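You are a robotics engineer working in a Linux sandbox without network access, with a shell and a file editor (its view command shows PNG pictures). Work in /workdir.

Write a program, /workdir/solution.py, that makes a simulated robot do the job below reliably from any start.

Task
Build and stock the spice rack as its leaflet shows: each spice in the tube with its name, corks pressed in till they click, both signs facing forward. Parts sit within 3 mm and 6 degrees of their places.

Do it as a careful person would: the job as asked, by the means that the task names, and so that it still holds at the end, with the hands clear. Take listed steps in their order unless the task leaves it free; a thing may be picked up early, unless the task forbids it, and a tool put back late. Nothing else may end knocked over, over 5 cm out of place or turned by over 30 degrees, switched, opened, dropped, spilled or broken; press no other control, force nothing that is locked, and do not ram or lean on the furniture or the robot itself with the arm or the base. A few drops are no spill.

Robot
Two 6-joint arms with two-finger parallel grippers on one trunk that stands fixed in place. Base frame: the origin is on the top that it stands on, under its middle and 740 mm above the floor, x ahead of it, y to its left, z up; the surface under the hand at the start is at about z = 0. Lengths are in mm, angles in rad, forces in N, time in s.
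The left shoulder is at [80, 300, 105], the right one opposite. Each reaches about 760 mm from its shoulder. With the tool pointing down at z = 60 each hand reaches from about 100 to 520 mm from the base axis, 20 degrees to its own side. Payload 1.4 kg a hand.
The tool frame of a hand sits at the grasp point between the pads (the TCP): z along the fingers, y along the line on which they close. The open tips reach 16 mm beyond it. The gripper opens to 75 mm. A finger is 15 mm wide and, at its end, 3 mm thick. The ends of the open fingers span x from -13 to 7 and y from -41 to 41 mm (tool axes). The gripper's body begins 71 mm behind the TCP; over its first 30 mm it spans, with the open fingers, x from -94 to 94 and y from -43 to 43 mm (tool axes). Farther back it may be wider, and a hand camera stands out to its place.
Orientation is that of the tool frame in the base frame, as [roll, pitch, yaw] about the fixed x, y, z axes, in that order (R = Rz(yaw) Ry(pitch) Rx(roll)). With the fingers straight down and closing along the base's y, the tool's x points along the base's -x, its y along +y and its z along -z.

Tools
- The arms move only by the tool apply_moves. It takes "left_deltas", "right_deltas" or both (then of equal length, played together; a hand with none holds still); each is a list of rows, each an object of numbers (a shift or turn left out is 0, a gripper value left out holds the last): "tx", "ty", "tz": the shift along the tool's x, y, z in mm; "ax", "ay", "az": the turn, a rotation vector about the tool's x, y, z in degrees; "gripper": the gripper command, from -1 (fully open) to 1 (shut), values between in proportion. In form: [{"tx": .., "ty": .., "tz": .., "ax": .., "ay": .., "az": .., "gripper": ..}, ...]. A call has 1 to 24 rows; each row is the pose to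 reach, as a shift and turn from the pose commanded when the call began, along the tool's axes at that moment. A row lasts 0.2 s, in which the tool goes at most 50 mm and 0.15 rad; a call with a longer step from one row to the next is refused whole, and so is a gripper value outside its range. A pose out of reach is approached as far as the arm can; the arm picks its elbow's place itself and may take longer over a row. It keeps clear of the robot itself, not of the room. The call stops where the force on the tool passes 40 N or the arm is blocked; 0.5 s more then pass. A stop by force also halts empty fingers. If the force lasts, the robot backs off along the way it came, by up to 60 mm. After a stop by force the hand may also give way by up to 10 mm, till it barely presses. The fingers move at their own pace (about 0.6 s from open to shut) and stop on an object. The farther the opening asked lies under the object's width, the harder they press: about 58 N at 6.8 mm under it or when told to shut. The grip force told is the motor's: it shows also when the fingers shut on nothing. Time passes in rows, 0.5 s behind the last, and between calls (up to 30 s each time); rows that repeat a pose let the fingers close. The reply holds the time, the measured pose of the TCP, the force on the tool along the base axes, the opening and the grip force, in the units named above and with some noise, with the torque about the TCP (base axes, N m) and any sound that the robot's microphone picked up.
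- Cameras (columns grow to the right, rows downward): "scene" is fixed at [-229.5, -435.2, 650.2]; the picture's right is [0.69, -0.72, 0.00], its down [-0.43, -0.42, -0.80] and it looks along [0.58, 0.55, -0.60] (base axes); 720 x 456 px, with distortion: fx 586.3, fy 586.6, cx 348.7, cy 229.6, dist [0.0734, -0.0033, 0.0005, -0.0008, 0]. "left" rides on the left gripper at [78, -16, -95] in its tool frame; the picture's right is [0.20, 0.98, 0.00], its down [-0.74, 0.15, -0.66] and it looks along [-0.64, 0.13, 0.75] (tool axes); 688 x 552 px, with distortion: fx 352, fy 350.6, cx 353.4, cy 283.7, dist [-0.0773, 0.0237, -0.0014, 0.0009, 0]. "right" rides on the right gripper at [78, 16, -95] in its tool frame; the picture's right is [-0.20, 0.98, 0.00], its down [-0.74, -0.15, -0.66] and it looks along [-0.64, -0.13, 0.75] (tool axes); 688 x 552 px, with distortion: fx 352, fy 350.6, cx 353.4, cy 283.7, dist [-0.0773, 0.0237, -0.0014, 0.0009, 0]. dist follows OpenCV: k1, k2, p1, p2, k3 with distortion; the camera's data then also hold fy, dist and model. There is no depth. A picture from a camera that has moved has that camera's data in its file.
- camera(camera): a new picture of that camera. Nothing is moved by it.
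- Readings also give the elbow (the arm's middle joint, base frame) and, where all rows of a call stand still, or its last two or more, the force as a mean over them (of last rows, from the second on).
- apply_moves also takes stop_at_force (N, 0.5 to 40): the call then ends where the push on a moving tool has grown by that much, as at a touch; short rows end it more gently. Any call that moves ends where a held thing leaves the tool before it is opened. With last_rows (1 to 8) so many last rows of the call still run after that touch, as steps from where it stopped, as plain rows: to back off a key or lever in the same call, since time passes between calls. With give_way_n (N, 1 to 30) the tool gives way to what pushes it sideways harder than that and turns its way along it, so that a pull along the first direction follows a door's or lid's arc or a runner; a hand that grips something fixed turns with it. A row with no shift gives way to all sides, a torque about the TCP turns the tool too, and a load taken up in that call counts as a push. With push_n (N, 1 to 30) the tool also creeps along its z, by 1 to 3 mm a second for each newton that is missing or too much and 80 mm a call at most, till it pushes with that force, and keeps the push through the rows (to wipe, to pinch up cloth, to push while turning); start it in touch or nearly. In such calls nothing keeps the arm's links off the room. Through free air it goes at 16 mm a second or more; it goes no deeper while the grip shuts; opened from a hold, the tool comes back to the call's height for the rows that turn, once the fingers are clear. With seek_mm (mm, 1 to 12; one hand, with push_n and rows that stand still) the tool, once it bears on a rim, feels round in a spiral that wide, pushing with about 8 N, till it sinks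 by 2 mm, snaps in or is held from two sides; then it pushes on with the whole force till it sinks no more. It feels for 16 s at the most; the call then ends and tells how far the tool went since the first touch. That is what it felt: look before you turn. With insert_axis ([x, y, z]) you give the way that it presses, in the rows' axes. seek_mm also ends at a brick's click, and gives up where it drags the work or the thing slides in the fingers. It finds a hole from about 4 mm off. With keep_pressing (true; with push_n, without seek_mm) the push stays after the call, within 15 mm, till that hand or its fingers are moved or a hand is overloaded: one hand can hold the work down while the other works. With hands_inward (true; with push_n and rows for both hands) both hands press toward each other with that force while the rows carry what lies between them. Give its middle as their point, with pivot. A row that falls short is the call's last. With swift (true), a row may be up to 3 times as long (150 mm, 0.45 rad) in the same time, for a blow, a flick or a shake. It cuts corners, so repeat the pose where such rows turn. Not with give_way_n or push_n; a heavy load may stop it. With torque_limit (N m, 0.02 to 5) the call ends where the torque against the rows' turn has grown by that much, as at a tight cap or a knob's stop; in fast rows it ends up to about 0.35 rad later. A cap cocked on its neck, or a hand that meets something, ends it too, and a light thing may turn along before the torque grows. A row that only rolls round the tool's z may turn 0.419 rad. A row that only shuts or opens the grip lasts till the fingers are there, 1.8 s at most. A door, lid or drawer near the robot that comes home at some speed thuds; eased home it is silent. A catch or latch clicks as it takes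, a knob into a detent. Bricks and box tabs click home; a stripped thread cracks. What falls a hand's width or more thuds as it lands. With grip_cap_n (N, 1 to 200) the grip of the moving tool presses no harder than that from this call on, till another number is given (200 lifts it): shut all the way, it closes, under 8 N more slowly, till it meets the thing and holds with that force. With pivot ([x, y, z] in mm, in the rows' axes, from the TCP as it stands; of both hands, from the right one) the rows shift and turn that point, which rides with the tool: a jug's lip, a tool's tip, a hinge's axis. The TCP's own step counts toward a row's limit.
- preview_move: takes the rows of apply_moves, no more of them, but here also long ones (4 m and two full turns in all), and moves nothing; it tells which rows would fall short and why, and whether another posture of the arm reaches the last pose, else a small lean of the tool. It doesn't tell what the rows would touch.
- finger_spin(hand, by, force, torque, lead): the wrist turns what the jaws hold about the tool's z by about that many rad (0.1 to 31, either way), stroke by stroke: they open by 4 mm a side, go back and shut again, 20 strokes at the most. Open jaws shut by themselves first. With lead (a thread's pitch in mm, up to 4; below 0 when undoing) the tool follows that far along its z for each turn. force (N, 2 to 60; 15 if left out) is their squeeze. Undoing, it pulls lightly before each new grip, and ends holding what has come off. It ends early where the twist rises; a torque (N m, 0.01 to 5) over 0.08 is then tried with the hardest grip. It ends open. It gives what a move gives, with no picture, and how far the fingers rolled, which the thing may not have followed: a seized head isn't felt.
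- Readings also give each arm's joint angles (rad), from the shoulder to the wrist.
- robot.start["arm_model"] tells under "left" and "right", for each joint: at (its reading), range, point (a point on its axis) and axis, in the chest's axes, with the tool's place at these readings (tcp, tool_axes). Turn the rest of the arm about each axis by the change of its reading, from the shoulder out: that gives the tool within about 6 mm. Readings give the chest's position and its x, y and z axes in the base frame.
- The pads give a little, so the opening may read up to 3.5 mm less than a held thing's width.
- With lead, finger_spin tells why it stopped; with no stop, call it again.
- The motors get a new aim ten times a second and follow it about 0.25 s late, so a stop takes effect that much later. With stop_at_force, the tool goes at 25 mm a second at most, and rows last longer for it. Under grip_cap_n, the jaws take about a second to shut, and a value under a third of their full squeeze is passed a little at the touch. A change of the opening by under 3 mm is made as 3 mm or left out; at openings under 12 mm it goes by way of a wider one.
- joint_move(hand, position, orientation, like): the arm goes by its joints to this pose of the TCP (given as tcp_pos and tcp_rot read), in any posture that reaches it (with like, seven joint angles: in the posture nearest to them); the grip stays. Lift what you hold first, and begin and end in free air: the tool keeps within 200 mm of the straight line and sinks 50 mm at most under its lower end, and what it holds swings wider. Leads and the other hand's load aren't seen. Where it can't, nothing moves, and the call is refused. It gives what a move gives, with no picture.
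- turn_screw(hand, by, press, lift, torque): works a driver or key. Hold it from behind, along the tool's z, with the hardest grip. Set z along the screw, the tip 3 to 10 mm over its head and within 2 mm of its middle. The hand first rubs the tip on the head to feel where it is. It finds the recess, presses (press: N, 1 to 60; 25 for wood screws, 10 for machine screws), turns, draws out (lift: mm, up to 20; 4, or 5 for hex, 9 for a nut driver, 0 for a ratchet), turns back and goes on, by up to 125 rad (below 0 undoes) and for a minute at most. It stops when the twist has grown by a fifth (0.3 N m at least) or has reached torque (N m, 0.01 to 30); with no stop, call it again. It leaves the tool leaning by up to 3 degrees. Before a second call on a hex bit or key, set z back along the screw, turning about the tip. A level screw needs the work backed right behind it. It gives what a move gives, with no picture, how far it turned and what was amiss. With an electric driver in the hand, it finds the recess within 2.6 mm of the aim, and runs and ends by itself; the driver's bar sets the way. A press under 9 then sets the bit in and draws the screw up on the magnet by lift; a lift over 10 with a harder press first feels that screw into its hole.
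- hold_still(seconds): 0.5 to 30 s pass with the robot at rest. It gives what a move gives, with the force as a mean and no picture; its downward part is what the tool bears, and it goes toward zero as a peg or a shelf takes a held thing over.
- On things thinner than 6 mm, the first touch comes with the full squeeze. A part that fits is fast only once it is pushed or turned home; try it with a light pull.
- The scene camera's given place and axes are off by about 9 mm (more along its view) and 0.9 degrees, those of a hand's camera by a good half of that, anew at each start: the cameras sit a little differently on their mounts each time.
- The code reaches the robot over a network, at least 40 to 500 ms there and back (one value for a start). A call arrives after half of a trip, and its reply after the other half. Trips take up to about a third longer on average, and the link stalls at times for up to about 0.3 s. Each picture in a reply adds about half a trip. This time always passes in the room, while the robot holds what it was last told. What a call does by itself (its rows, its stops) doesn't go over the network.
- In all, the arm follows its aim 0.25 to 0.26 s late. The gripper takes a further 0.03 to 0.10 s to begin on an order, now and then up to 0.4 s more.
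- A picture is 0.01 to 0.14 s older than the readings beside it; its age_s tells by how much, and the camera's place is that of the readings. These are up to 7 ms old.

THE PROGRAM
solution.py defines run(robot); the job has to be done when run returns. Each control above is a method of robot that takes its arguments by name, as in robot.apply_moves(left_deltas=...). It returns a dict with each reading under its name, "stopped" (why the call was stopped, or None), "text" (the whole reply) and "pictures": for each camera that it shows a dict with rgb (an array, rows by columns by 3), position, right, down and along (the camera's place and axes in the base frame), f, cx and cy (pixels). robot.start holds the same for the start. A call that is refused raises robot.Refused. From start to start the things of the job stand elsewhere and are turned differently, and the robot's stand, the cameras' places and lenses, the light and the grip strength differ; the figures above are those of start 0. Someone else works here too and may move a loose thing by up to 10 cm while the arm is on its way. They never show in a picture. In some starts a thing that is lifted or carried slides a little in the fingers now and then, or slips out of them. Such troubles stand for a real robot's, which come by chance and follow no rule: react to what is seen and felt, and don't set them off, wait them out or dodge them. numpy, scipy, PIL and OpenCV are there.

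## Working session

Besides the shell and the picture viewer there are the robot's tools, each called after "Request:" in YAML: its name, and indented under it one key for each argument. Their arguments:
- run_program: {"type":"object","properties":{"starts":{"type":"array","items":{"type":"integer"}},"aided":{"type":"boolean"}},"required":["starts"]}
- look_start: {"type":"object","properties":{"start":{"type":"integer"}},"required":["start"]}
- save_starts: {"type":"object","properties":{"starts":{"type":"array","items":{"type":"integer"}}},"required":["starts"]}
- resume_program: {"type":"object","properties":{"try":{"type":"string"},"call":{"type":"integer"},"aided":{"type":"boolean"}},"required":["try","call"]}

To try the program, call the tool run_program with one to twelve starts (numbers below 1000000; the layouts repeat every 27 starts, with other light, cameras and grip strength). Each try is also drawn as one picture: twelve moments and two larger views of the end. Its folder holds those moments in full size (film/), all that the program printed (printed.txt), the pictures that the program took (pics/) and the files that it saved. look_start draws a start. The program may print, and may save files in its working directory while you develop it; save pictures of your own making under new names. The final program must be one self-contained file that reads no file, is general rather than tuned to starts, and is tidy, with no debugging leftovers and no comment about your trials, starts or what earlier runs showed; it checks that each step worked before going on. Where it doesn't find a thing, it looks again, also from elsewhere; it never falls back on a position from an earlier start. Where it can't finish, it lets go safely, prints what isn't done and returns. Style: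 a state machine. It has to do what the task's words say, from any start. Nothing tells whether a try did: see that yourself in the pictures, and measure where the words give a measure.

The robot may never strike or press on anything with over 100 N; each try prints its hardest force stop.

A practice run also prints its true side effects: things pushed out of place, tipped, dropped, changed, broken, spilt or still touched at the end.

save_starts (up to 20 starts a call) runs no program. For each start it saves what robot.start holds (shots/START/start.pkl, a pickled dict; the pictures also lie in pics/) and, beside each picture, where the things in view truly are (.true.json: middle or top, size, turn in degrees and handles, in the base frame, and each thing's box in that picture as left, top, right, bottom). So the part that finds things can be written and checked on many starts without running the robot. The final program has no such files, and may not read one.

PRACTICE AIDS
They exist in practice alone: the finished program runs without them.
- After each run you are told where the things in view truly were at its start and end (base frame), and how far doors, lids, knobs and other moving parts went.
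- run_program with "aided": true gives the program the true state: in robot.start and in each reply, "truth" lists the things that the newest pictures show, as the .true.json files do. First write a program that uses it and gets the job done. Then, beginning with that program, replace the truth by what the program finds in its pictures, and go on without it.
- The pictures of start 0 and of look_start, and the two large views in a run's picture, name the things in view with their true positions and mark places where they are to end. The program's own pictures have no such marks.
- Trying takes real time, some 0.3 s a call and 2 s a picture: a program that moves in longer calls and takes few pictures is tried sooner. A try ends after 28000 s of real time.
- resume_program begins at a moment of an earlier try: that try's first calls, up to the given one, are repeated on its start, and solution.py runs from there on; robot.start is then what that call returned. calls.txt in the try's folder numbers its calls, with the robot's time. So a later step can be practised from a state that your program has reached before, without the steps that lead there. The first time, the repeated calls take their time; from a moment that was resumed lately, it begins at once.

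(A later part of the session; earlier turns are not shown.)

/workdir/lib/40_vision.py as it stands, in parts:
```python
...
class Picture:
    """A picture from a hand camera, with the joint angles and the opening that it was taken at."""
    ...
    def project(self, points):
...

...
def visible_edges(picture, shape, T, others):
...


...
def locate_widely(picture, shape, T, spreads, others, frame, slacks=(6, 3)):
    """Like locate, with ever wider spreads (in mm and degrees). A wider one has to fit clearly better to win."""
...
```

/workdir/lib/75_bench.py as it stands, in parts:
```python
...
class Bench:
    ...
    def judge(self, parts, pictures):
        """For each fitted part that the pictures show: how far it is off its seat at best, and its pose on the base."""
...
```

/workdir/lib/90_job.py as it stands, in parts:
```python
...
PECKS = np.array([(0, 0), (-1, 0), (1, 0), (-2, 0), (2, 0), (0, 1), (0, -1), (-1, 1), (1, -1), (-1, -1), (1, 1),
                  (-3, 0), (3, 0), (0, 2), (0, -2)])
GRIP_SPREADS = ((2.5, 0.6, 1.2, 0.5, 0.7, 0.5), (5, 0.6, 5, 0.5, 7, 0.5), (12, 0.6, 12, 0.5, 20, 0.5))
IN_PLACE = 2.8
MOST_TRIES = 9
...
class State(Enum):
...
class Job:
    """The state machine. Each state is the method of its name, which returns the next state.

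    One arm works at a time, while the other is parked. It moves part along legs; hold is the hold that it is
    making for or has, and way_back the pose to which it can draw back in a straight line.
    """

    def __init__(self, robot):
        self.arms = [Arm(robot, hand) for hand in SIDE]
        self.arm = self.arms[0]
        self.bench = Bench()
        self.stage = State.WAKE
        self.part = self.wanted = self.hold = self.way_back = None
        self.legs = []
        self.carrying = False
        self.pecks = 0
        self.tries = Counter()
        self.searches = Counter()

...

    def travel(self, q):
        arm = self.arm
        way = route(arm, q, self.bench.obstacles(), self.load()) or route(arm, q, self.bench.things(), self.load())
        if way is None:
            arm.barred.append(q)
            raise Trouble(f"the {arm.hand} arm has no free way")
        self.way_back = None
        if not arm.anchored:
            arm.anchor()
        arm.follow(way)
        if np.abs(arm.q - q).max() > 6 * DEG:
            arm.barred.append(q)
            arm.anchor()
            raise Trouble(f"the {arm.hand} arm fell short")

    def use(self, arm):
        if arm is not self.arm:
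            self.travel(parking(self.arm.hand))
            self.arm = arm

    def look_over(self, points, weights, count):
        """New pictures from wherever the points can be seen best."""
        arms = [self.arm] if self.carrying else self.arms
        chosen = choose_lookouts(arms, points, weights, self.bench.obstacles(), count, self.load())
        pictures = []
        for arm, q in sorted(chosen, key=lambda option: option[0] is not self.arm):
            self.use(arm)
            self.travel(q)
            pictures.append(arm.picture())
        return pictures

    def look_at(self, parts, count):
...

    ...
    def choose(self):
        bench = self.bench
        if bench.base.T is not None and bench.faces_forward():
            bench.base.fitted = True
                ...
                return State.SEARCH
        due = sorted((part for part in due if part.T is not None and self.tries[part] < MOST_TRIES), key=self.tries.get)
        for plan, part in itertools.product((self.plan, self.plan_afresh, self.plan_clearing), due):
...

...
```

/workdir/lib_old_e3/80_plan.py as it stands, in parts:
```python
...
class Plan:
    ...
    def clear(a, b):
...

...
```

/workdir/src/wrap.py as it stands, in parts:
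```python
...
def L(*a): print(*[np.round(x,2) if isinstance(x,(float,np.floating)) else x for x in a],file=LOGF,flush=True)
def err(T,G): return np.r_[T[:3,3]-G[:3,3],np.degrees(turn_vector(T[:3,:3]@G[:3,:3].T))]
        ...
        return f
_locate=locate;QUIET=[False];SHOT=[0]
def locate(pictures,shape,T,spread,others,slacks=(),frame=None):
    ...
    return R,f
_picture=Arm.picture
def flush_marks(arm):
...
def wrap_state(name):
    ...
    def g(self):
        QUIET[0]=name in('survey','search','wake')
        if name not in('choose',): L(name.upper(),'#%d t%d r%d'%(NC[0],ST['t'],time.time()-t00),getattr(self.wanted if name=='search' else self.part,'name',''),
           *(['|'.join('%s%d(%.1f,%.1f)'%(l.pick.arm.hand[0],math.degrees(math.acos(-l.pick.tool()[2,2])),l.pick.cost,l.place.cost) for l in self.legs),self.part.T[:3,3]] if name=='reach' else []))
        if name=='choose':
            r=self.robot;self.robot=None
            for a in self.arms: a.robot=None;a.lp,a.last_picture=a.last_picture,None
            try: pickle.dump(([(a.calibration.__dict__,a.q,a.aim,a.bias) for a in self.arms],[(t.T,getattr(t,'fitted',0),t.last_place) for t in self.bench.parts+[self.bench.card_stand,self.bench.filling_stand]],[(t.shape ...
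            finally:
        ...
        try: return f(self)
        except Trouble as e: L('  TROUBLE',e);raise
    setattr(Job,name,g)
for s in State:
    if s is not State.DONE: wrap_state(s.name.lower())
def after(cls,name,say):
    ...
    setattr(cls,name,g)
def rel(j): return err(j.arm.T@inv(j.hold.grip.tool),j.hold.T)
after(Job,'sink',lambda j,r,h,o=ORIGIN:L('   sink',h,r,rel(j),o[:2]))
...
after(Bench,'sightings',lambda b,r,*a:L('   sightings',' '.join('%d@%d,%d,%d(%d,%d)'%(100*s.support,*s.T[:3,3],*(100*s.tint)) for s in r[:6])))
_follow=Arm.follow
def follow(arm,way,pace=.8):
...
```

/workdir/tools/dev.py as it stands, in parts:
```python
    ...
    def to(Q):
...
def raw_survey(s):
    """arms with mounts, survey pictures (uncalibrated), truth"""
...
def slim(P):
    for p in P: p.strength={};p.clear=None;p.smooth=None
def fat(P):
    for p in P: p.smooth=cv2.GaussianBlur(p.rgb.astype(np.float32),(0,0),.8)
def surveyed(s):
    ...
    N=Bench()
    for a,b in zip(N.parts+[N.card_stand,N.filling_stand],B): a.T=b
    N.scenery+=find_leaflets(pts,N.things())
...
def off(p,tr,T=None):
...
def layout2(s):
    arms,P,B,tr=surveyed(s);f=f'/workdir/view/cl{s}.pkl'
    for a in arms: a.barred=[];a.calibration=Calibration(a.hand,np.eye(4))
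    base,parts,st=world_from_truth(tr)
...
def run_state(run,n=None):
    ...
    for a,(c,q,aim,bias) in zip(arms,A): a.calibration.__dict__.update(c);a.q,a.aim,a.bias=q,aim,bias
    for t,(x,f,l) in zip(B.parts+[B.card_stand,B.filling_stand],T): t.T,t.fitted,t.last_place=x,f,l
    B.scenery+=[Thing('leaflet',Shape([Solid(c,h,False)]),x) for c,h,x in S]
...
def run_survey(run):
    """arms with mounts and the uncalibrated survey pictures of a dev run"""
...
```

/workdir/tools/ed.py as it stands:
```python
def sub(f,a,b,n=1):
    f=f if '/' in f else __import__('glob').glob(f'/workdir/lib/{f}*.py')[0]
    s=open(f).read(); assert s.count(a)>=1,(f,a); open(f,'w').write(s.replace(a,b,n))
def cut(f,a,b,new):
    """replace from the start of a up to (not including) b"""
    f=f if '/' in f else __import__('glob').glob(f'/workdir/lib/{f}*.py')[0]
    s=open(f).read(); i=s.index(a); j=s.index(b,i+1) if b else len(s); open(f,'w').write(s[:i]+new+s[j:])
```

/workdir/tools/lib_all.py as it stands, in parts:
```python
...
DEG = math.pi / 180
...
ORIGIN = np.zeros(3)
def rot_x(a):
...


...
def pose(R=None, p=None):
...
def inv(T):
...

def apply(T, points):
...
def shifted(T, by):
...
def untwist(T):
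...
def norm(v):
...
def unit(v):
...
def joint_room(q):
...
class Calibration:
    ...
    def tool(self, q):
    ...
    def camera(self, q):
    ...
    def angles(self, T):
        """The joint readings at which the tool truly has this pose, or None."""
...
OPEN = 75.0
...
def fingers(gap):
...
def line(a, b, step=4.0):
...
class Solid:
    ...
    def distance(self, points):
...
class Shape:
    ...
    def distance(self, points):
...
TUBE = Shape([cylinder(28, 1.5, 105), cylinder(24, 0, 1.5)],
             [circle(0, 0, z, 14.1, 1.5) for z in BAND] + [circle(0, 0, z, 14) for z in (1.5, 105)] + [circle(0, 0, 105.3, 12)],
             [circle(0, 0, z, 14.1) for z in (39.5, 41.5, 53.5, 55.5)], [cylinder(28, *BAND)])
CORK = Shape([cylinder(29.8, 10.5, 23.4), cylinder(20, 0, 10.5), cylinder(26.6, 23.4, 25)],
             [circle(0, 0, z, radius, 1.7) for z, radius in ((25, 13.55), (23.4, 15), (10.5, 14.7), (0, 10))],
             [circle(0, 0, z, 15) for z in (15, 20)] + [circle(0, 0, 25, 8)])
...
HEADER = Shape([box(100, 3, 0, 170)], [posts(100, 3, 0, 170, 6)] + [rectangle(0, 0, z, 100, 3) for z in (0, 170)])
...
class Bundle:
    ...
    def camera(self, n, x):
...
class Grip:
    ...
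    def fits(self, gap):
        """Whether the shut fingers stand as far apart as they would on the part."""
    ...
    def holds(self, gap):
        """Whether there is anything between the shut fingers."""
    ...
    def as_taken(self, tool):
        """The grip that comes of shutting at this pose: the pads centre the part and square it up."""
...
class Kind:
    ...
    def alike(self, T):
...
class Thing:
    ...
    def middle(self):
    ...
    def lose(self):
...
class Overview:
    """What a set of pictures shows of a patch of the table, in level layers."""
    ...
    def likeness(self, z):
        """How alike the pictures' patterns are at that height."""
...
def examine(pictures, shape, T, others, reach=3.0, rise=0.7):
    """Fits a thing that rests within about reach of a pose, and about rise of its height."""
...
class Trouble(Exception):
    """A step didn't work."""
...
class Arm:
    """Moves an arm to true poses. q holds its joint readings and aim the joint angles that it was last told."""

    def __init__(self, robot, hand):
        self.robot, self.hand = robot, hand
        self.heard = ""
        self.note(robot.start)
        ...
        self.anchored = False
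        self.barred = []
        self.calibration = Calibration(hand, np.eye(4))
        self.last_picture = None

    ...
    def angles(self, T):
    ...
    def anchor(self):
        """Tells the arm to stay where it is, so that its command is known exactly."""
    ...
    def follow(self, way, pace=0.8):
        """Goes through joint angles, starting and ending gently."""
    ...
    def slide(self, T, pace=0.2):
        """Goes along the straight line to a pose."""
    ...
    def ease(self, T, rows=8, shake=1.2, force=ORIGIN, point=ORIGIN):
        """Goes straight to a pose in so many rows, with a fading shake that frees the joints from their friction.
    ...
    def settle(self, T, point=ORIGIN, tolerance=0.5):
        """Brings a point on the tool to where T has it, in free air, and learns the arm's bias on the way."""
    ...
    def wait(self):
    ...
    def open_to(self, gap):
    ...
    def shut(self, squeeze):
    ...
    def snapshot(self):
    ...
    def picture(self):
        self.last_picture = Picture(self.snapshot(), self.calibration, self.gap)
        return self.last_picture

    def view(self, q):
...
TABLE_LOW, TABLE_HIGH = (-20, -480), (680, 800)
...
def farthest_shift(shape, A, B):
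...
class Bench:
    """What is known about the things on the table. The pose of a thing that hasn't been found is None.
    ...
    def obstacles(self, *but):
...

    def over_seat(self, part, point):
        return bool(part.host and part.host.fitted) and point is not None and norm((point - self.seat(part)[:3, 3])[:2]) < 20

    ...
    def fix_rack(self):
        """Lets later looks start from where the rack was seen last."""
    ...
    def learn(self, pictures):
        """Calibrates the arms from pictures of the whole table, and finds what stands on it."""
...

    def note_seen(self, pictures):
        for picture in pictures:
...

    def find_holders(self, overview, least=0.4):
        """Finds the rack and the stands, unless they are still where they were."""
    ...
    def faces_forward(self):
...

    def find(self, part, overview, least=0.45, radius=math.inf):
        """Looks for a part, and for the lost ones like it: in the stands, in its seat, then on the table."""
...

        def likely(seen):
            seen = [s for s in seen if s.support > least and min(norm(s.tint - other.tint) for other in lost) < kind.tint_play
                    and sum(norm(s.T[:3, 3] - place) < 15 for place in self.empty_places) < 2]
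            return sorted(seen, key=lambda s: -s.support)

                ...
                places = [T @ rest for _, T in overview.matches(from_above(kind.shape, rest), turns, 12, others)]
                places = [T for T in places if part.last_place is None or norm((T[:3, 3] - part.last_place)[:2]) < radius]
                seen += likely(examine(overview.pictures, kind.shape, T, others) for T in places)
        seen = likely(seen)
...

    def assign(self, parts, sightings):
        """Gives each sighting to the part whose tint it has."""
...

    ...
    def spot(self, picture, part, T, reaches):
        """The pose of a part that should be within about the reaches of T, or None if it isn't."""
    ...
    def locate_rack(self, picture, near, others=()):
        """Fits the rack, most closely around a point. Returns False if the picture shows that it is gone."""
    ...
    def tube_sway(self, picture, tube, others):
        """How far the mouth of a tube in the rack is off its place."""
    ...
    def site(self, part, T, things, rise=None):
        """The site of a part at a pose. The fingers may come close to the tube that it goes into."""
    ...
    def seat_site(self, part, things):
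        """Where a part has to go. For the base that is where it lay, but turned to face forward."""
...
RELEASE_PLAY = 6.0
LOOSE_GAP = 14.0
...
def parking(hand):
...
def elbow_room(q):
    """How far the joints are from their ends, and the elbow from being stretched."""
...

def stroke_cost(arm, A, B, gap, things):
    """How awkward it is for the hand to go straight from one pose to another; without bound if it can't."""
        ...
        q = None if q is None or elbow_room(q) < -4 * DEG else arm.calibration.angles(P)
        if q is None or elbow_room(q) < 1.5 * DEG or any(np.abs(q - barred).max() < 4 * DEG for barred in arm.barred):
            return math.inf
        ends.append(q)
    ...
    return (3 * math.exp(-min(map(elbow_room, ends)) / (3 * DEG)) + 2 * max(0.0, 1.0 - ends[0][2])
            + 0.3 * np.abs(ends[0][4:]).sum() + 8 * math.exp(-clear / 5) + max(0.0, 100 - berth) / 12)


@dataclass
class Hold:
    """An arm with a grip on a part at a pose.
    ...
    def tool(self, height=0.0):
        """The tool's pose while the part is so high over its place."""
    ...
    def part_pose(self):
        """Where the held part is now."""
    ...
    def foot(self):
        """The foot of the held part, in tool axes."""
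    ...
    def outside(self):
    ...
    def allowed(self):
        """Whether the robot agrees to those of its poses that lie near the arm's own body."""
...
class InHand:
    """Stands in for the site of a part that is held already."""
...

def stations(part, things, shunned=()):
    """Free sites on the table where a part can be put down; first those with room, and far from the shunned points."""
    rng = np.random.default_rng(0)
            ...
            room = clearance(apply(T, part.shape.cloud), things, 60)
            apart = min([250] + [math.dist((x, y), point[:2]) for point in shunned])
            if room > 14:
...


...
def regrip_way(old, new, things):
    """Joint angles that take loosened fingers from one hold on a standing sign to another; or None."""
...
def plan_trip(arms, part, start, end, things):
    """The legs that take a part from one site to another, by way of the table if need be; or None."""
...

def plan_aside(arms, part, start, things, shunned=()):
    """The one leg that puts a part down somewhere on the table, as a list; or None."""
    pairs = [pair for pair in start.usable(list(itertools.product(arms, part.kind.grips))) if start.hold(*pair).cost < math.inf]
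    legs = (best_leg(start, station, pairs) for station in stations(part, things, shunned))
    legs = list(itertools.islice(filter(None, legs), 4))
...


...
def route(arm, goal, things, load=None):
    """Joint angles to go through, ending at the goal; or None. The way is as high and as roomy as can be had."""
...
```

```bash
cd /workdir && cat > /tmp/e2.py <<'EOF'
from ed import *
cut('90','    def travel(','    def use(','''    def way_to(self, q):
        arm, bench = self.arm, self.bench
        return route(arm, q, bench.obstacles(), self.load()) or route(arm, q, bench.things(), self.load())

    def travel(self, q, way=None):
        arm = self.arm
        way = way or self.way_to(q)
        if way is None:
            arm.shunned.append(q)
            raise Trouble(f"the {arm.hand} arm has no free way")
        self.way_back = None
        if not arm.anchored:
            arm.anchor()
        arm.follow(way)
        if np.abs(arm.q - q).max() > 6 * DEG:
            arm.barred.append(q)
            arm.anchor()
            raise Trouble(f"the {arm.hand} arm fell short")

''')
sub('90','''            self.travel(q)
            pictures.append(arm.picture())
        return pictures
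''','''            if way := self.way_to(q):
                self.travel(q, way)
                pictures.append(arm.picture())
        return pictures
''')
sub('90','''    making for or has, and way_back the pose to which it can draw back in a straight line.
''','''    making for or has, and way_back the pose to which it can draw back in a straight line. A part that is
    only put aside is to end far from the points away_from.
''')
sub('90','self.part = self.wanted = self.hold = self.way_back = None','self.part = self.wanted = self.hold = self.way_back = self.away_from = None')
cut('90','        due = sorted((part for part in due if',None,'''        due = [part for part in due if part.T is not None and self.tries[part] < MOST_TRIES]
        for part in sorted(due, key=lambda part: self.tries[part]):
            if self.begin(part):
                return State.REACH
        for part in due:
            self.tries[part] += 1
            if (other := self.blocker(part)) and self.begin(other, bench.ends(part)):
                return State.REACH
        return State.GIVE_UP

    def begin(self, part, away_from=None):
        """Plans a part's trip. Returns whether there is one."""
        self.part, self.away_from, self.legs = part, away_from, self.plan(part, away_from)
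        self.tries[part] += bool(self.legs)
        return bool(self.legs)

    def plan(self, part, away_from=None, without=()):
        """The legs that take a part to its seat, or else to the table away from some points; or None."""
        bench = self.bench
        for things in (bench.obstacles(part, *without), bench.things(part, *without)):
            for _ in range(5):
                start = InHand(self.hold) if self.carrying else bench.site(part, part.T, things)
                if away_from is None:
                    legs = plan_trip(self.arms, part, start, bench.seat_site(part, things), things)
                else:
                    legs = plan_aside(self.arms, part, start, things, away_from)
                if legs is None:
                    break
                if all(hold.allowed() for leg in legs for hold in (leg.pick, leg.place) if hold.cost):
                    return legs
        return None

    def blocker(self, part):
        """A loose part that keeps this one from being taken or from being put in; or None."""
        loose = [other for other in self.bench.parts[1:]
                 if other is not part and other.T is not None and other.kind.rests and not other.fitted]
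        loose.sort(key=lambda other: other.shape.distance(apply(inv(other.T), self.bench.ends(part))).min())
        return next((other for n, other in enumerate(loose[:5]) if self.plan(part, without=loose[:n + 1])), None)

    def replan(self):
        """Plans the rest of the trip for the part as it is held now."""
        self.tries[self.part] += 1
        if self.tries[self.part] > MOST_TRIES:
            return State.GIVE_UP
        self.legs = self.plan(self.part, self.away_from) or self.legs
        self.legs[0].place.grip = self.hold.grip
        return State.CARRY

    def off_plan(self):
        """Whether the part has slid in the fingers, or its place has moved, by more than the plan allows for."""
        planned = self.legs[0].place
        slip = untwist(inv(planned.grip.tool) @ self.hold.grip.tool)
        return norm(slip[:3]) > 6 or norm(slip[3:]) > 4 * DEG or norm((planned.T - self.hold.T)[:2, 3]) > 10

    # Picking a part up

    def reach(self):
        """Brings the open hand near the part, and looks whether it is still there."""
        hold = self.hold = self.legs[0].pick
        self.use(hold.arm)
        self.arm.open_to(hold.grip.opening)
        self.travel(self.arm.angles(hold.outside()))
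        self.aim_at_part((2.5, 5, 12))
        return State.GRASP

    def aim_at_part(self, reaches):
        part, hold = self.part, self.hold
        T = self.bench.spot(self.arm.picture(), part, hold.T, reaches)
        if T is None:
            self.arm.shunned.append(self.arm.q)
            self.miss_part(f"the {part.name} isn't where it was")
        moved = farthest_shift(part.shape, T, hold.T)
        part.T = hold.T = T
        if moved > 10:
            raise Trouble(f"the {part.name} has been moved")

    def miss_part(self, why):
        self.bench.empty_places.append(self.hold.T[:3, 3])
        self.part.lose()
        raise Trouble(why)

    def grasp(self):
        """Puts the fingers round the part, and has a last look from there."""
        arm, hold = self.arm, self.hold
        self.way_back = hold.outside()
        arm.slide(hold.outside())
        arm.slide(shifted(hold.tool(), 3 * unit(hold.back)))
        arm.settle(hold.tool(), tolerance=1.0)
        if self.searches[self.part] < 2:
            self.aim_at_part((1.5, 4))
            arm.settle(hold.tool(), tolerance=1.0)
        return self.take()

    def take(self):
        """Shuts the fingers on the part and lifts it out."""
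        arm, hold, part = self.arm, self.hold, self.part
        arm.shut(part.kind.squeeze)
        if not hold.grip.fits(arm.gap):
            self.miss_part(f"the fingers missed the {part.name}")
        hold.grip = hold.grip.as_taken(inv(hold.T) @ arm.T)
        part.lose()
        self.carrying, part.put_in, self.way_back = True, False, hold.tool(hold.rise)
        arm.slide(hold.tool(hold.rise), 0.15)
        self.look_at_grip()
        return State.CARRY

    def look_at_grip(self):
        """Makes sure that the part is in the hand, and finds how it sits there. Returns the picture."""
        arm, hold, part = self.arm, self.hold, self.part
        if not hold.grip.holds(arm.gap):
            raise Trouble(f"the {part.name} has left the fingers")
        picture = arm.picture()
        T, fit = locate_widely(picture, part.shape, hold.part_pose(), GRIP_SPREADS, self.bench.things(), arm.T, (4, 2))
        if fit.support > 0.3:
            hold.grip = replace(hold.grip, tool=inv(T) @ arm.T)
        return picture

    # Putting it in its place

    def carry(self):
        self.hold = replace(self.legs[0].place, grip=self.hold.grip)
        if self.off_plan():
            return State.REPLAN
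        self.travel(self.arm.angles(self.hold.tool(self.hold.rise)))
        self.pecks, self.arm.heard = 0, ""
        return State.AIM if len(self.legs) == 1 and self.away_from is None and self.part.host else State.SET_DOWN

    def aim_at_seat(self):
        """Looks at the held part and at the rack together, and moves the aim to where the seat is."""
        bench, hold, part = self.bench, self.hold, self.part
        picture = self.look_at_grip()
        load = Thing(part.name, part.shape, hold.part_pose())
        if not bench.locate_rack(picture, hold.T[:3, 3], [load]) and not self.searches[bench.base]:
            self.wanted, bench.base.last_place = bench.base, bench.base.middle()
            raise Trouble("the rack isn't where it was")
        seat = min(part.kind.alike(bench.seat(part)), key=lambda T: norm(T[:3, :3] - hold.T[:3, :3]).sum())
        hold.T = shifted(seat, part.kind.drop * Z)
        if part.host.shape is TUBE:
            hold.T = shifted(hold.T, bench.tube_sway(picture, part.host, [load]))

    def aim(self):
        """Hovers the part over its seat. A sign is canted, so that one corner has to find the slot first."""
        arm, hold, kind = self.arm, self.hold, self.part.kind
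        self.way_back = hold.tool(hold.rise)
        if self.pecks >= len(PECKS):
            arm.shunned.append(arm.angles(hold.tool()))
            raise Trouble(f"the {self.part.name} doesn't go in")
        hold.cant = max(kind.cant, -kind.cant, key=lambda cant: joint_room(arm.angles(replace(hold, cant=cant).tool())))
        for _ in range(2):
            self.aim_at_seat()
            if self.off_plan():
                self.bench.fix_rack()
                return State.REPLAN
            hold.nudge = self.peck()
            arm.settle(hold.tool(kind.entry - kind.drop + (6 if kind.cant else 3)), hold.foot())
        return State.INSERT

    def peck(self):
        """How far beside the seat to aim, after meeting its rim: across a slot, else mostly along the line of sight."""
        hold, (first, second) = self.hold, PECKS[self.pecks]
        if hold.cant:
            return np.array([second - math.copysign(2, hold.cant), 0.9 * first, 0])
        ahead = unit((hold.T[:3, 3] - self.arm.calibration.camera(self.arm.q)[:3, 3]) * [1, 1, 0])
        return 1.3 * (first * ahead + second * np.cross(Z, ahead)) @ hold.T[:3, :3]

    def sink(self, height):
        """Lowers the held part, never far beyond where it has got to. Returns whether it got nearly that low."""
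        step = 8
        while True:
            aim = max(height, self.hold.height() - step)
            self.arm.ease(self.hold.tool(aim), 16)
            if self.hold.height() > aim + 4.5 or aim == height:
                return self.hold.height() < height + 5
            step = 12

    def insert(self):
        hold, kind = self.hold, self.part.kind
        rim = kind.entry - kind.drop
        if hold.cant:
            self.sink(rim - 2)
            hold.nudge[0] = math.copysign(1.5, hold.cant)
            self.arm.ease(hold.tool(rim - 2))
            hold.nudge[0], hold.cant = math.copysign(0.5, hold.cant), 0.0
        entered = self.sink(rim - 6) and hold.height() < rim - 2.5
        return State.PRESS if entered and self.sink(0 if kind.drop else -2) else State.WITHDRAW

    def withdraw(self):
        self.pecks += 1
        self.arm.slide(self.hold.tool(self.hold.rise), 0.1)
        return State.AIM

    def clicked(self):
        return "snap" in self.arm.heard or "click" in self.arm.heard

    def press(self):
        """Pushes the part home, a cork till it clicks, and takes the load off again."""
        arm, hold, part = self.arm, self.hold, self.part
        for force in part.kind.pushes * (3 if part.shape is CORK else 1):
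            if not self.clicked():
                with contextlib.suppress(Stopped):
                    arm.ease(arm.T, 10, 0.6, -force * Z, hold.foot())
        if part.kind.pushes:
            arm.ease(arm.T, 8, 0.6)
        if not self.clicked():
            self.aim_at_seat()
            if hold.height() > 4:
                return State.WITHDRAW
        part.put_in = True
        return State.BALANCE if part.shape is HEADER else State.RELEASE

    def balance(self):
        """Sets the tall sign upright within the play of its slot, so that it stays so when the fingers loosen."""
        arm, hold = self.arm, self.hold
        lean = 0.0
        for step in (1.2, 0.7, 0.5, 0.5, 0.0):
            upright = pose(hold.T[:3, :3] @ rot_x(lean), hold.part_pose()[:3, 3])
            arm.settle(upright @ hold.grip.tool)
            arm.open_to(hold.grip.width + 2 * RELEASE_PLAY)
            arm.wait()
            picture = arm.picture()
            self.bench.locate_rack(picture, hold.T[:3, 3], [Thing("sign", HEADER, upright)])
            tipped = self.bench.lean(picture, self.part, upright)
            if abs(tipped) < 1.3 * DEG or not step:
                break
            lean -= math.copysign(step * DEG, tipped)
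            arm.shut(self.part.kind.squeeze)
        hold.T, hold.nudge = hold.part_pose(), ORIGIN
        return State.RELEASE

    def set_down(self):
        """Puts the part on the table, feeling for it."""
        arm, hold = self.arm, self.hold
        self.way_back = hold.tool(hold.rise)
        self.look_at_grip()
        if self.off_plan():
            return State.REPLAN
        arm.settle(hold.tool(7), hold.foot(), 1.0)
        self.sink(-12)
        arm.ease(arm.T, 8, 0.6)
        height = hold.height()
        if height > 7:
            arm.shunned.append(arm.angles(hold.tool()))
            raise Trouble(f"something is under the {self.part.name}")
        for other in (hold, *(leg.pick for leg in self.legs[1:2])):
            other.T = shifted(other.T, height * Z)
        return State.REGRIP if self.legs[1:] and not self.part.kind.rests else State.RELEASE

    def regrip(self):
        """Takes another hold of a sign that stands on the table, between loosened fingers."""
        arm, new = self.arm, self.legs[1].pick
        way = regrip_way(self.hold, new, self.bench.things())
        if way is None:
            raise Trouble(f"the fingers can't get round the {self.part.name}")
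        self.hold, self.legs = new, self.legs[1:]
        arm.open_to(LOOSE_GAP)
        arm.follow(way, 0.2)
        arm.settle(new.tool(), tolerance=1.0)
        self.part.T = new.T
        return self.take()

    def release(self):
        arm, hold, part = self.arm, self.hold, self.part
        arm.open_to(min(OPEN, hold.grip.width + 2 * RELEASE_PLAY))
        self.carrying, part.T, self.way_back = False, hold.T, hold.outside()
        if part.put_in:
            part.fitted = True
        arm.slide(hold.outside(), 0.15)
        self.legs = self.legs[1:]
        return State.REACH if self.legs else State.CHECK

    # Checking the work

    def check(self):
        """Looks whether the part is in its seat: from where the hand is, and if in doubt from elsewhere."""
        bench, part = self.bench, self.part
        for arm in self.arms:
            arm.shunned.clear()
        self.searches[part] = self.searches[bench.base] = 0
        if part is bench.base:
            part.lose()
        if not part.fitted:
            return State.CHOOSE
        bench.fix_rack()
        pictures = [self.arm.picture()]
        verdicts = bench.judge([part], pictures)
        if part not in verdicts or verdicts[part].miss > IN_PLACE:
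            verdicts = bench.judge([part], pictures + self.look_at([part], 2))
        self.review(verdicts)
        print(f"{part.name}: in place")
        return State.CHOOSE

    def review(self, verdicts):
        """Takes back a part that isn't in its place, unless another one has gone into it since."""
        bench = self.bench
        for part, verdict in verdicts.items():
            buried = any(other.fitted and other.step > part.step for other in bench.parts if other.step < 7 and part.step < 6)
            if verdict.miss > IN_PLACE and self.tries[part] < 4 and not buried:
                self.tries[part] += 1
                part.fitted, part.T = False, bench.base.T @ verdict.on_base
                if verdict.miss == math.inf:
                    part.lose()
                raise Trouble(f"the {part.name} isn't in its place")

    def inspect(self):
        """Looks the finished rack over, and takes the hand away."""
        bench = self.bench
        verdicts = bench.judge(bench.parts[1:], self.look_at(bench.parts, 3))
        self.review(verdicts)
        self.travel(parking(self.arm.hand))
        doubtful = [part.name for part, verdict in verdicts.items() if verdict.miss > IN_PLACE]
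        print("The spice rack is built and stocked." + (f" Not seen in place: {', '.join(doubtful)}." if doubtful else ""))
        return State.DONE

    # When things go wrong

    def recover(self):
        """Notes whether the hand still has its part, and lets it get clear."""
        arm, part = self.arm, self.part
        if self.carrying:
            arm.shut(part.kind.squeeze)
            if not self.hold.grip.holds(arm.gap):
                self.carrying, part.T, part.last_place = False, None, arm.T[:3, 3]
        if self.way_back is not None:
            way_back, self.way_back = self.way_back, None
            if not self.carrying:
                arm.open_to(self.hold.grip.opening)
            arm.slide(way_back, 0.15)
        if not arm.anchored:
            arm.anchor()
        return State.SEARCH if self.wanted else State.REPLAN if self.carrying else self.stage

    def put_away(self):
        self.away_from, self.legs = (), self.plan(self.part, ())
        self.carry()
        self.set_down()
        self.release()

    def let_go(self):
        """Lowers the held part till it touches something, and opens the fingers."""
        if self.carrying:
            self.hold = Hold(self.arm, self.hold.grip, self.hold.part_pose(), 1.0)
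            with contextlib.suppress(Trouble):
                self.sink(-300)
            self.arm.open_to(min(OPEN, self.hold.grip.width + 2 * RELEASE_PLAY))
            self.carrying = False
            self.arm.slide(self.arm.T @ pose(None, -40 * Z))

    def give_up(self):
        steps = (self.put_away, self.let_go) if self.carrying else ()
        for step in (*steps, lambda: self.travel(parking(self.arm.hand))):
            with contextlib.suppress(Exception):
                step()
        print("Not done: " + (", ".join(part.name for part in self.bench.parts if not part.fitted) or "the last look"))
        return State.DONE


def run(robot):
    Job(robot).run()
''')
sub('70','''        self.barred = []
''','''        self.barred, self.shunned = [], []
''')
sub('70','''    """Moves an arm to true poses. q holds its joint readings and aim the joint angles that it was last told."""
''','''    """Moves an arm to true poses. q holds its joint readings and aim the joint angles that it was last told.

    barred lists the joint angles that it can't take, and shunned those at which the present part gave trouble.
    """
''')
sub('80','''        if q is None or elbow_room(q) < 1.5 * DEG or any(np.abs(q - barred).max() < 4 * DEG for barred in arm.barred):
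''','''        if q is None or elbow_room(q) < 1.5 * DEG or count_near(q, arm.barred):
''')
sub('80','''def stroke_cost(''','''def count_near(q, others):
    return sum(np.abs(q - other).max() < 5 * DEG for other in others)


def stroke_cost(''')
sub('80','''+ 8 * math.exp(-clear / 5) + max(0.0, 100 - berth) / 12)
''','''+ 8 * math.exp(-clear / 5) + max(0.0, 100 - berth) / 12
            + 5 * sum(count_near(q, arm.shunned) for q in ends))
''')
sub('80','def stations(part, things, shunned=()):','def stations(part, things, away_from=()):')
sub('80','and far from the shunned points','and away from some points')
sub('80','for point in shunned]','for point in away_from]')
sub('80','def plan_aside(arms, part, start, things, shunned=()):','def plan_aside(arms, part, start, things, away_from):')
sub('80','stations(part, things, shunned))','stations(part, things, away_from))')
sub('75','''    def over_seat(''','''    def is_seated(self, part):
        return norm((part.T - self.seat(part))[:3, 3]) < 3

    def ends(self, part):
        """Where a part is, and where it has to go."""
        return np.array([part.middle(), apply(self.rack @ part.seat, part.shape.middle)])

    def centre(self):
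        """The middle of the work."""
        return np.mean([300 * X] + [part.middle() for part in self.parts if part.T is not None], 0)

    def over_seat(''')
sub('75','''    def note_seen(''','''    def look_for(self, part, pictures, radius, keen):
        """Looks for a part within a radius of where it was. A keen look takes less for it, and trusts no earlier miss."""
        overview = Overview(pictures, TABLE_LOW, TABLE_HIGH)
        self.note_seen(pictures)
        self.find_holders(overview, 0.3 if keen else 0.4)
        if keen:
            self.empty_places = []
        if part.last_place is not None and part is not self.base:
            low, high = (part.last_place[:2] + side * (radius + 60 + part.shape.radius) for side in (-1, 1))
            overview = Overview(pictures, np.maximum(low, TABLE_LOW), np.minimum(high, TABLE_HIGH))
        if part is not self.base:
            self.find(part, overview, 0.35 if keen else 0.45)

    def note_seen(''')
sub('75','def find(self, part, overview, least=0.45, radius=math.inf):','def find(self, part, overview, least=0.45):')
sub('75','''                places = [T for T in places if part.last_place is None or norm((T[:3, 3] - part.last_place)[:2]) < radius]
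''','')
EOF
tools/py /tmp/e2.py && sed -n 60,150p lib/90_job.py
```

```text
        self.stage = State.WAKE
        self.part = self.wanted = self.hold = self.way_back = self.away_from = None
        self.legs = []
        self.carrying = False
        self.pecks = 0
        self.tries = Counter()
        self.searches = Counter()

    def run(self):
        state, troubles = State.WAKE, 0
        while state is not State.DONE:
            try:
                state = getattr(self, state.name.lower())()
            except Exception as trouble:
                print(f"{state.name}: {trouble}")
                troubles += 1
                state = State.RECOVER if troubles < MOST_TROUBLES else State.GIVE_UP

    # Getting about

    def load(self):
        return apply(inv(self.hold.grip.tool), self.part.shape.cloud) if self.carrying else None

    def way_to(self, q):
        arm, bench = self.arm, self.bench
        return route(arm, q, bench.obstacles(), self.load()) or route(arm, q, bench.things(), self.load())

    def travel(self, q, way=None):
        arm = self.arm
        way = way or self.way_to(q)
        if way is None:
            arm.shunned.append(q)
            raise Trouble(f"the {arm.hand} arm has no free way")
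        self.way_back = None
        if not arm.anchored:
            arm.anchor()
        arm.follow(way)
        if np.abs(arm.q - q).max() > 6 * DEG:
            arm.barred.append(q)
            arm.anchor()
            raise Trouble(f"the {arm.hand} arm fell short")

    def use(self, arm):
        if arm is not self.arm:
            self.travel(parking(self.arm.hand))
            self.arm = arm

    def look_over(self, points, weights, count):
        """New pictures from wherever the points can be seen best."""
        arms = [self.arm] if self.carrying else self.arms
        chosen = choose_lookouts(arms, points, weights, self.bench.obstacles(), count, self.load())
        pictures = []
        for arm, q in sorted(chosen, key=lambda option: option[0] is not self.arm):
            self.use(arm)
            if way := self.way_to(q):
                self.travel(q, way)
                pictures.append(arm.picture())
        return pictures

    def look_at(self, parts, count):
        points = np.vstack([apply(part.T, part.shape.edges[::8, :3]) for part in parts])
        return self.look_over(points, np.ones(len(points)), count)

    # Finding out where things are

    def wake(self):
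        """Lifts the hands off the table, and finds how their cameras sit."""
        for arm in self.arms:
            if arm.T[2, 3] < 200:
                arm.rise()
            arm.anchor()
            for swing in (25, 0, 45):
                arm.follow([inverse(arm.hand, polar_pose(arm.hand, swing * SIDE[arm.hand], 250, 300, 65))])
                if arm.find_camera() > 0.6:
                    break
            arm.follow([parking(arm.hand)])
        self.stage = State.SURVEY
        return State.SURVEY

    def survey(self):
        pictures = []
        for arm in self.arms:
            for numbers in SURVEY_POSES[arm.hand]:
                arm.follow([inverse(arm.hand, polar_pose(arm.hand, *numbers))])
                pictures.append(arm.picture())
            arm.follow([parking(arm.hand)])
        self.bench = Bench()
        self.bench.learn(pictures)
        self.stage = State.CHOOSE
        return State.CHOOSE
```

```bash
cd /workdir && cat > /tmp/e3.py <<'EOF'
from ed import *
cut('90','    def aim_at_part(','    def grasp(','''    def aim_at_part(self, reaches):
        """Moves the aim to where the part is. If it has been missed there before and found again, the fingers decide."""
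        bench, part, hold = self.bench, self.part, self.hold
        T = bench.spot(self.arm.picture(), part, hold.T, reaches)
        if T is not None:
            moved = farthest_shift(part.shape, T, hold.T)
            part.T = hold.T = T
            if moved > 10:
                raise Trouble(f"the {part.name} has been moved")
        elif not bench.misses_at(hold.T):
            bench.miss(part)
            raise Trouble(f"the {part.name} isn't where it was")

''')
sub('90','''        if self.searches[self.part] < 2:
            self.aim_at_part((1.5, 4))
            arm.settle(hold.tool(), tolerance=1.0)
''','''        self.aim_at_part((1.5, 4))
        arm.settle(hold.tool(), tolerance=1.0)
''')
sub('90','''            self.miss_part(f"the fingers missed the {part.name}")
''','''            self.bench.miss(part)
            raise Trouble(f"the fingers missed the {part.name}")
''')
sub('90','''        self.carrying, part.put_in, self.way_back = True, False, hold.tool(hold.rise)
''','''        self.carrying, self.way_back, self.searches[part] = True, hold.tool(hold.rise), 0
''')
sub('90','''        self.pecks, self.arm.heard = 0, ""
''','''        self.pecks, self.arm.heard, self.part.put_in = 0, "", False
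''')
cut('90','    def sink(','    def insert(','''    def sink(self, height, step=10):
        """Lowers the held part, never more than a step beyond where it has got to. Returns whether it got nearly that low."""
        while True:
            aim = max(height, self.hold.height() - step)
            self.arm.ease(self.hold.tool(aim), 16)
            if self.hold.height() > aim + 4.5 or aim == height:
                return self.hold.height() < height + 5

''')
sub('90','''        entered = self.sink(rim - 6) and hold.height() < rim - 2.5
        return State.PRESS if entered and self.sink(0 if kind.drop else -2) else State.WITHDRAW
''','''        went_in = self.sink(rim - 6) and hold.height() < rim - 2.5 and self.sink(0 if kind.drop else -2)
        return State.PRESS if went_in or self.clicked() else State.WITHDRAW
''')
sub('90','self.sink(-12)','self.sink(-15, 6)')
sub('90','self.sink(-300)','self.sink(-300, 8)')
sub('90','''        self.searches[part] = self.searches[bench.base] = 0
''','''        self.searches[bench.base] = 0
''')
sub('90','''        if part.put_in:
            part.fitted = True
''','''        part.fitted = part.put_in
''')
sub('90','''        """Takes back a part that isn't in its place, unless another one has gone into it since."""
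        bench = self.bench
        for part, verdict in verdicts.items():
            buried = any(other.fitted and other.step > part.step for other in bench.parts if other.step < 7 and part.step < 6)
''','''        """Takes back a part that isn't in its place, unless the corks have gone in since."""
        bench = self.bench
        for part, verdict in verdicts.items():
            buried = part.step < 6 and any(cork.fitted for cork in bench.step(6))
''')
sub('90','''                self.carrying, part.T, part.last_place = False, None, arm.T[:3, 3]
''','''                self.carrying, part.T, part.last_place = False, None, self.hold.part_pose()[:3, 3]
                self.way_back = None if self.way_back is None else shifted(arm.T, self.hold.back)
''')
sub('90','''        self.carry()
        self.set_down()
        self.release()
''','''        if self.legs and self.carry() is State.SET_DOWN and self.set_down() is State.RELEASE:
            self.release()
''')
sub('70','''        self.last_picture = Picture(self.snapshot(), self.calibration, self.gap)
''','''        self.last_picture = Picture(self.snapshot(), self.calibration, self.gap)
        self.q = self.last_picture.q
''')
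sub('75','''                    and sum(norm(s.T[:3, 3] - place) < 15 for place in self.empty_places) < 2]
''','''                    and self.misses_at(s.T) < 2]
''')
sub('75','''    def assign(''','''    def miss(self, part):
        """Notes that a part isn't where it was taken to be."""
        self.empty_places.append(part.T[:3, 3])
        part.lose()

    def misses_at(self, T):
        return sum(norm(T[:3, 3] - place) < 15 for place in self.empty_places)

    def assign(''')
sub('75','''        if keen:
            self.empty_places = []
''','')
sub('75','A keen look takes less for it, and trusts no earlier miss.','A keen look asks less of a likeness.')
# wrapper
W='/workdir/src/wrap.py'
cut(W,'_locate=locate','_picture=Arm.picture','''_locate=locate;_widely=locate_widely;QUIET=[False];SHOT=[0]
def locate(pictures,shape,T,spread,others,slacks=(),frame=None):
    R,f=_locate(pictures,shape,T,spread,others,slacks,frame);f.spread=spread
    if sys._getframe(1).f_code.co_name!='locate_widely': mark(pictures,shape,R,f,others,sys._getframe(1))
    return R,f
def locate_widely(picture,shape,T,spreads,others,frame,slacks=(6,3)):
    R,f=_widely(picture,shape,T,spreads,others,frame,slacks);mark([picture],shape,R,f,others,sys._getframe(1));return R,f
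def mark(pictures,shape,R,f,others,fr):
    if QUIET[0]: return
    who=fr.f_code.co_name
    L('    %-12s sup %.2f n %3d'%(who+(':'+fr.f_locals['part'].name if who=='judge' else ''),f.support,f.count),f.x*f.spread*[1,1,1,57.3,57.3,57.3],'w%g'%f.spread[0])
    for p in pictures[-1:]:
        if not hasattr(p,'marks'): p.marks=[]
        p.marks.append(p.project(apply(R,visible_edges(p,shape,R,others)[:,:3])))
''')
sub(W,'self.bench.parts+[self.bench.card_stand,self.bench.filling_stand]','self.bench.parts+self.bench.stands')
sub(W,'''        except Trouble as e: L('  TROUBLE',e);raise
''','''        except Trouble as e: L('  TROUBLE',e);raise
        except Exception as e: L('  TROUBLE BUG',traceback.format_exc());raise
''')
sub(W,"if name not in('choose',): L(","if name not in('choose','insert','withdraw','press'): L(")
cut(W,'def rel(j)','_follow=Arm.follow','''def rel(j): return err(j.hold.part_pose(),j.hold.T)
after(Job,'sink',lambda j,r,h,*a:L('   sink',h,r,rel(j),np.array(j.hold.nudge)[:2]))
after(Bench,'tube_sway',lambda b,r,*a:L('   sway',r))
after(Bench,'lean',lambda b,r,*a:L('   lean',r/DEG))
after(Job,'press',lambda j,r:L('   pressed',rel(j)))
after(Arm,'shut',lambda a,r,s:L('   gap',a.gap))
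after(Bench,'assign',lambda b,r,ps,ss:L('   sightings',ps[0].name,' '.join('%d@%d,%d,%d(%d,%d)'%(100*s.support,*s.T[:3,3],*(100*s.tint)) for s in ss)))
after(Job,'plan',lambda j,r,p,*a,**k:L('   plan',p.name,'NONE' if not r else '|'.join('%s%d(%.1f,%.1f)'%(l.pick.arm.hand[0],math.degrees(math.acos(-l.place.tool()[2,2])),l.pick.cost,l.place.cost) for l in r),'cpu%d'%time.process_time()))
''')
cut(W,"           *(['|'.join(","        if name=='choose':","           *([self.part.T[:3,3]] if name=='reach' else [self.pecks] if name=='aim' else []))\n")
D='/workdir/tools/dev.py'
sub(D,'B.parts+[B.card_stand,B.filling_stand]','B.parts+B.stands')
sub(D,'N.parts+[N.card_stand,N.filling_stand]','N.parts+N.stands')
sub(D,"    for p in P: p.strength={};p.clear=None;p.smooth=None","    for p in P: p.clear=None")
sub(D,"    for p in P: p.smooth=cv2.GaussianBlur(p.rgb.astype(np.float32),(0,0),.8)","    for p in P: p.__dict__.pop('smooth',None)")
sub(D,"a.barred=[];","a.barred=[];a.shunned=[];")
EOF
tools/py /tmp/e3.py && cat > tools/learn.py <<'EOF'
from dev import *
import resource
for s in sys.argv[1:]:
    arms,P,tr=run_survey(s) if '_' in s else raw_survey(int(s))
    t0=time.time();B=Bench();sup={}
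    def assign(parts,ss,B=B):
        Bench.assign(B,parts,ss)
        for x in ss:
            for p in parts:
                if p.T is x.T: sup[p.name]=x.support
    B.assign=assign
    B.learn(P);o=''
    for p in B.parts:
        e=off(p,tr);n=''.join(w[0] for w in p.name.split() if w not in('of','the')) if ' ' in p.name else p.name[:3]
        if p.T is None: o+=' %s:NONE'%n
        elif not norm(e)<4 or sup.get(p.name,1)<.55: o+=' %s:%s/%.2f'%(n,e.round(),sup.get(p.name,1))
    print(s,'%.0fs'%(time.time()-t0),'mem%d'%(resource.getrusage(0).ru_maxrss/1024),'fwd' if B.faces_forward() else 'REV','%.1f'%np.nanmedian([norm(off(p,tr)) for p in B.parts]),o,flush=True)
EOF
time tools/par tools/learn.py 0 1 2 3 4 5 6 7 8 9 10 11 12 13 14 15 16 21 23 014_start43 014_start46 013_start51 014_start27 014_start48
```

```text
0 48s mem349 fwd 1.3  van:NONE
1 48s mem341 fwd 1.5  van:NONE
2 48s mem372 fwd 2.0  van:NONE cbt:[-1.  1.  1.]/0.51 cgt:[-3. -1.  1.]/0.50
3 43s mem373 fwd 1.8  tr:[-1. -1.  0.]/0.47 rt:[0. 4. 1.]/0.47 bt:NONE cin:[-1. -0.  5.]/0.62 van:[-221.  -50.   -5.]/0.46 lem:[-1. -1.  4.]/0.56 cbt:NONE cgt:NONE
4 48s mem390 fwd 1.8  cin:[-320.  236.   -5.]/0.45 van:[91. -6. -1.]/0.81 hs:NONE
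5 43s mem389 fwd 2.7  van:[ 1.  2. -3.]/0.46 lem:[-0.  3. -3.]/0.62 cgt:[-2. -2.  1.]/0.54
6 45s mem390 fwd 2.4  rt:[0. 3. 0.]/0.53 van:NONE cbt:[  61. -447.   -0.]/0.48 cgt:[-3.  1.  0.]/0.45
7 46s mem394 fwd 1.6  van:NONE cgt:NONE
8 41s mem396 fwd 1.4  van:[ 0. -0. -1.]/0.46
9 44s mem394 fwd 2.0  van:[1. 2. 0.]/0.46 cgt:[-2. -1.  1.]/0.46 hs:NONE
10 44s mem396 fwd 1.3  van:NONE cgt:NONE
11 44s mem398 fwd 1.3  van:NONE cgt:[1. 1. 0.]/0.53
12 42s mem409 fwd 1.4  van:[ 1. -2. -1.]/0.48
13 45s mem399 fwd 1.6  rt:[-0.  1.  1.]/0.49 gt:[ 0. -0.  1.]/0.48 van:[-238.  466.   -5.]/0.49 cbt:[-2.  1.  1.]/0.52 cgt:NONE hs:NONE
013_start51 42s mem411 fwd 1.7  van:NONE hs:NONE
14 40s mem414 fwd 2.3  rt:[-3.  2.  1.]/0.53 van:NONE cbt:[-2.  2.  1.]/0.54 cgt:[-0.  1.  1.]/0.54 hs:NONE
014_start46 39s mem414 REV 1.2  van:[ 0. -1. -0.]/0.47 cbt:[-3. -0.  1.]/0.52 cgt:[-2. -2.  1.]/0.46 hs:NONE
014_start27 41s mem414 fwd 1.5  gt:[-2.  1.  1.]/0.55 van:NONE cgt:[-1. -1.  2.]/0.53 hs:NONE
014_start43 38s mem411 fwd 2.7  rt:[-1.  4.  1.]/0.70 gt:[-0.  4.  1.]/0.62 van:[-170.   35.   -5.]/0.55 cbt:[-2.  0.  1.]/0.55 cgt:[-4. -1.  1.]/0.51 hs:[0. 0. 1.]/0.55
014_start48 40s mem411 fwd 1.8  van:[ 1.  2. -1.]/0.48 cgt:NONE
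15 41s mem411 fwd 1.3  van:[ 1. -1. -1.]/0.48
16 35s mem414 fwd 3.6  tr:[-3.  3.  2.]/0.76 rt:[-1.  5.  1.]/0.73 bt:[-0.  5.  0.]/0.63 gt:[-1.  5.  1.]/0.64 van:[ 1.  4. -0.]/0.47 crt:[-3.  2.  2.]/0.63 cgt:[-4.  0.  0.]/0.58
21 40s mem411 fwd 1.7  rt:NONE van:NONE cgt:NONE
23 37s mem414 fwd 2.6  van:[ 2.  3. -0.]/0.46
real	8m54.674s
user	17m8.619s
sys	0m26.940s
```

```bash
cd /workdir && ls view/sv*.pkl | tr '\n' ' '; cat > /tmp/st.py <<'EOF'
from dev import *
for s in map(int,sys.argv[1:]):
    arms,P,B,tr=surveyed(s);o=''
    for p in B.parts[1:]: 
        if p.step in (2,5,7,7.5): p.T=None
    for step in (7.5,2,7,5):
        ps=B.step(step);st=[x for x in B.stands if step in x.places][0];oth=B.things()
        o+=' |'
        for p,at in zip(ps,st.places[step]):
            T=st.T@pose(None,at);x=examine(P,p.shape,T,oth,1.5)
            y=examine(P,p.shape,T@pose(None,(0,40,0) if step==5 else (0,-30,0) if step!=7 else (0,25,0)),oth,1.5)
            o+=' %.2f/%.2f(%.2f)'%(x.support,y.support,min(norm(x.tint-q.tint) for q in ps));p.T=x.T
    print(s,o,flush=True)
EOF
time tools/par /tmp/st.py 0 1 2 3 4 5 6 7 8 9 10 11 12 13 14 15 16 21 23
```

```text
view/sv0.pkl view/sv1.pkl view/sv10.pkl view/sv11.pkl view/sv12.pkl view/sv13.pkl view/sv14.pkl view/sv15.pkl view/sv16.pkl view/sv19.pkl view/sv2.pkl view/sv21.pkl view/sv23.pkl view/sv3.pkl view/sv4.pkl view/sv5.pkl view/sv6.pkl view/sv7.pkl view/sv8.pkl view/sv9.pkl 0  | 0.74/0.35(0.07) | 0.73/0.35(0.07) 0.68/0.31(0.08) | 0.87/0.26(0.08) | 0.61/0.18(0.04) 0.66/0.22(0.04) 0.77/0.26(0.02)
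1  | 0.70/0.38(0.04) | 0.81/0.28(0.06) 0.68/0.35(0.02) | 0.78/0.24(0.13) | 0.65/0.17(0.07) 0.61/0.22(0.07) 0.66/0.18(0.11)
2  | 0.63/0.37(0.01) | 0.79/0.32(0.12) 0.65/0.31(0.07) | 0.78/0.27(0.02) | 0.65/0.14(0.01) 0.59/0.17(0.02) 0.67/0.18(0.04)
3  | 0.63/0.31(0.02) | 0.59/0.27(0.05) 0.65/0.30(0.02) | 0.72/0.13(0.14) | 0.58/0.12(0.04) 0.57/0.19(0.08) 0.57/0.22(0.06)
4  | 0.68/0.35(0.01) | 0.71/0.28(0.04) 0.70/0.29(0.01) | 0.79/0.28(0.12) | 0.63/0.12(0.04) 0.61/0.21(0.06) 0.73/0.23(0.07)
5  | 0.62/0.34(0.04) | 0.69/0.32(0.00) 0.70/0.33(0.05) | 0.87/0.22(0.05) | 0.61/0.18(0.01) 0.65/0.26(0.04) 0.68/0.29(0.04)
6  | 0.61/0.29(0.03) | 0.62/0.27(0.03) 0.67/0.35(0.06) | 0.74/0.15(0.02) | 0.54/0.19(0.03) 0.56/0.19(0.03) 0.57/0.22(0.02)
7  | 0.72/0.34(0.02) | 0.75/0.36(0.03) 0.71/0.36(0.05) | 0.84/0.31(0.08) | 0.70/0.17(0.02) 0.65/0.23(0.03) 0.74/0.26(0.04)
8  | 0.69/0.32(0.08) | 0.76/0.26(0.04) 0.67/0.37(0.02) | 0.76/0.15(0.08) | 0.59/0.12(0.06) 0.62/0.19(0.06) 0.71/0.13(0.07)
9  | 0.63/0.36(0.07) | 0.66/0.34(0.11) 0.74/0.34(0.17) | 0.78/0.19(0.07) | 0.65/0.13(0.09) 0.65/0.14(0.13) 0.73/0.24(0.12)
10  | 0.61/0.27(0.03) | 0.71/0.29(0.09) 0.65/0.26(0.05) | 0.67/0.16(0.09) | 0.64/0.20(0.03) 0.60/0.23(0.01) 0.68/0.22(0.01)
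11  | 0.71/0.32(0.01) | 0.68/0.31(0.03) 0.77/0.28(0.09) | 0.82/0.18(0.03) | 0.72/0.15(0.01) 0.68/0.15(0.05) 0.73/0.18(0.06)
12  | 0.72/0.34(0.05) | 0.75/0.23(0.03) 0.68/0.26(0.06) | 0.73/0.20(0.12) | 0.66/0.11(0.02) 0.66/0.24(0.03) 0.74/0.29(0.04)
13  | 0.73/0.32(0.01) | 0.75/0.32(0.01) 0.62/0.32(0.02) | 0.77/0.26(0.03) | 0.59/0.19(0.02) 0.55/0.22(0.03) 0.66/0.17(0.04)
14  | 0.64/0.38(0.02) | 0.64/0.31(0.01) 0.73/0.28(0.07) | 0.80/0.22(0.11) | 0.63/0.15(0.02) 0.64/0.18(0.05) 0.67/0.18(0.03)
15  | 0.70/0.33(0.04) | 0.74/0.28(0.07) 0.68/0.29(0.05) | 0.82/0.24(0.14) | 0.60/0.07(0.12) 0.63/0.18(0.09) 0.66/0.12(0.12)
16  | 0.60/0.33(0.05) | 0.67/0.34(0.08) 0.74/0.33(0.11) | 0.82/0.23(0.16) | 0.66/0.19(0.04) 0.65/0.18(0.02) 0.64/0.22(0.04)
21  | 0.74/0.30(0.07) | 0.74/0.28(0.12) 0.75/0.28(0.15) | 0.81/0.26(0.13) | 0.66/0.18(0.01) 0.64/0.19(0.04) 0.71/0.20(0.02)
23  | 0.71/0.29(0.01) | 0.71/0.30(0.01) 0.72/0.32(0.04) | 0.89/0.23(0.05) | 0.64/0.16(0.05) 0.67/0.23(0.05) 0.66/0.32(0.06)
real	0m24.860s
user	0m42.277s
sys	0m4.759s
```

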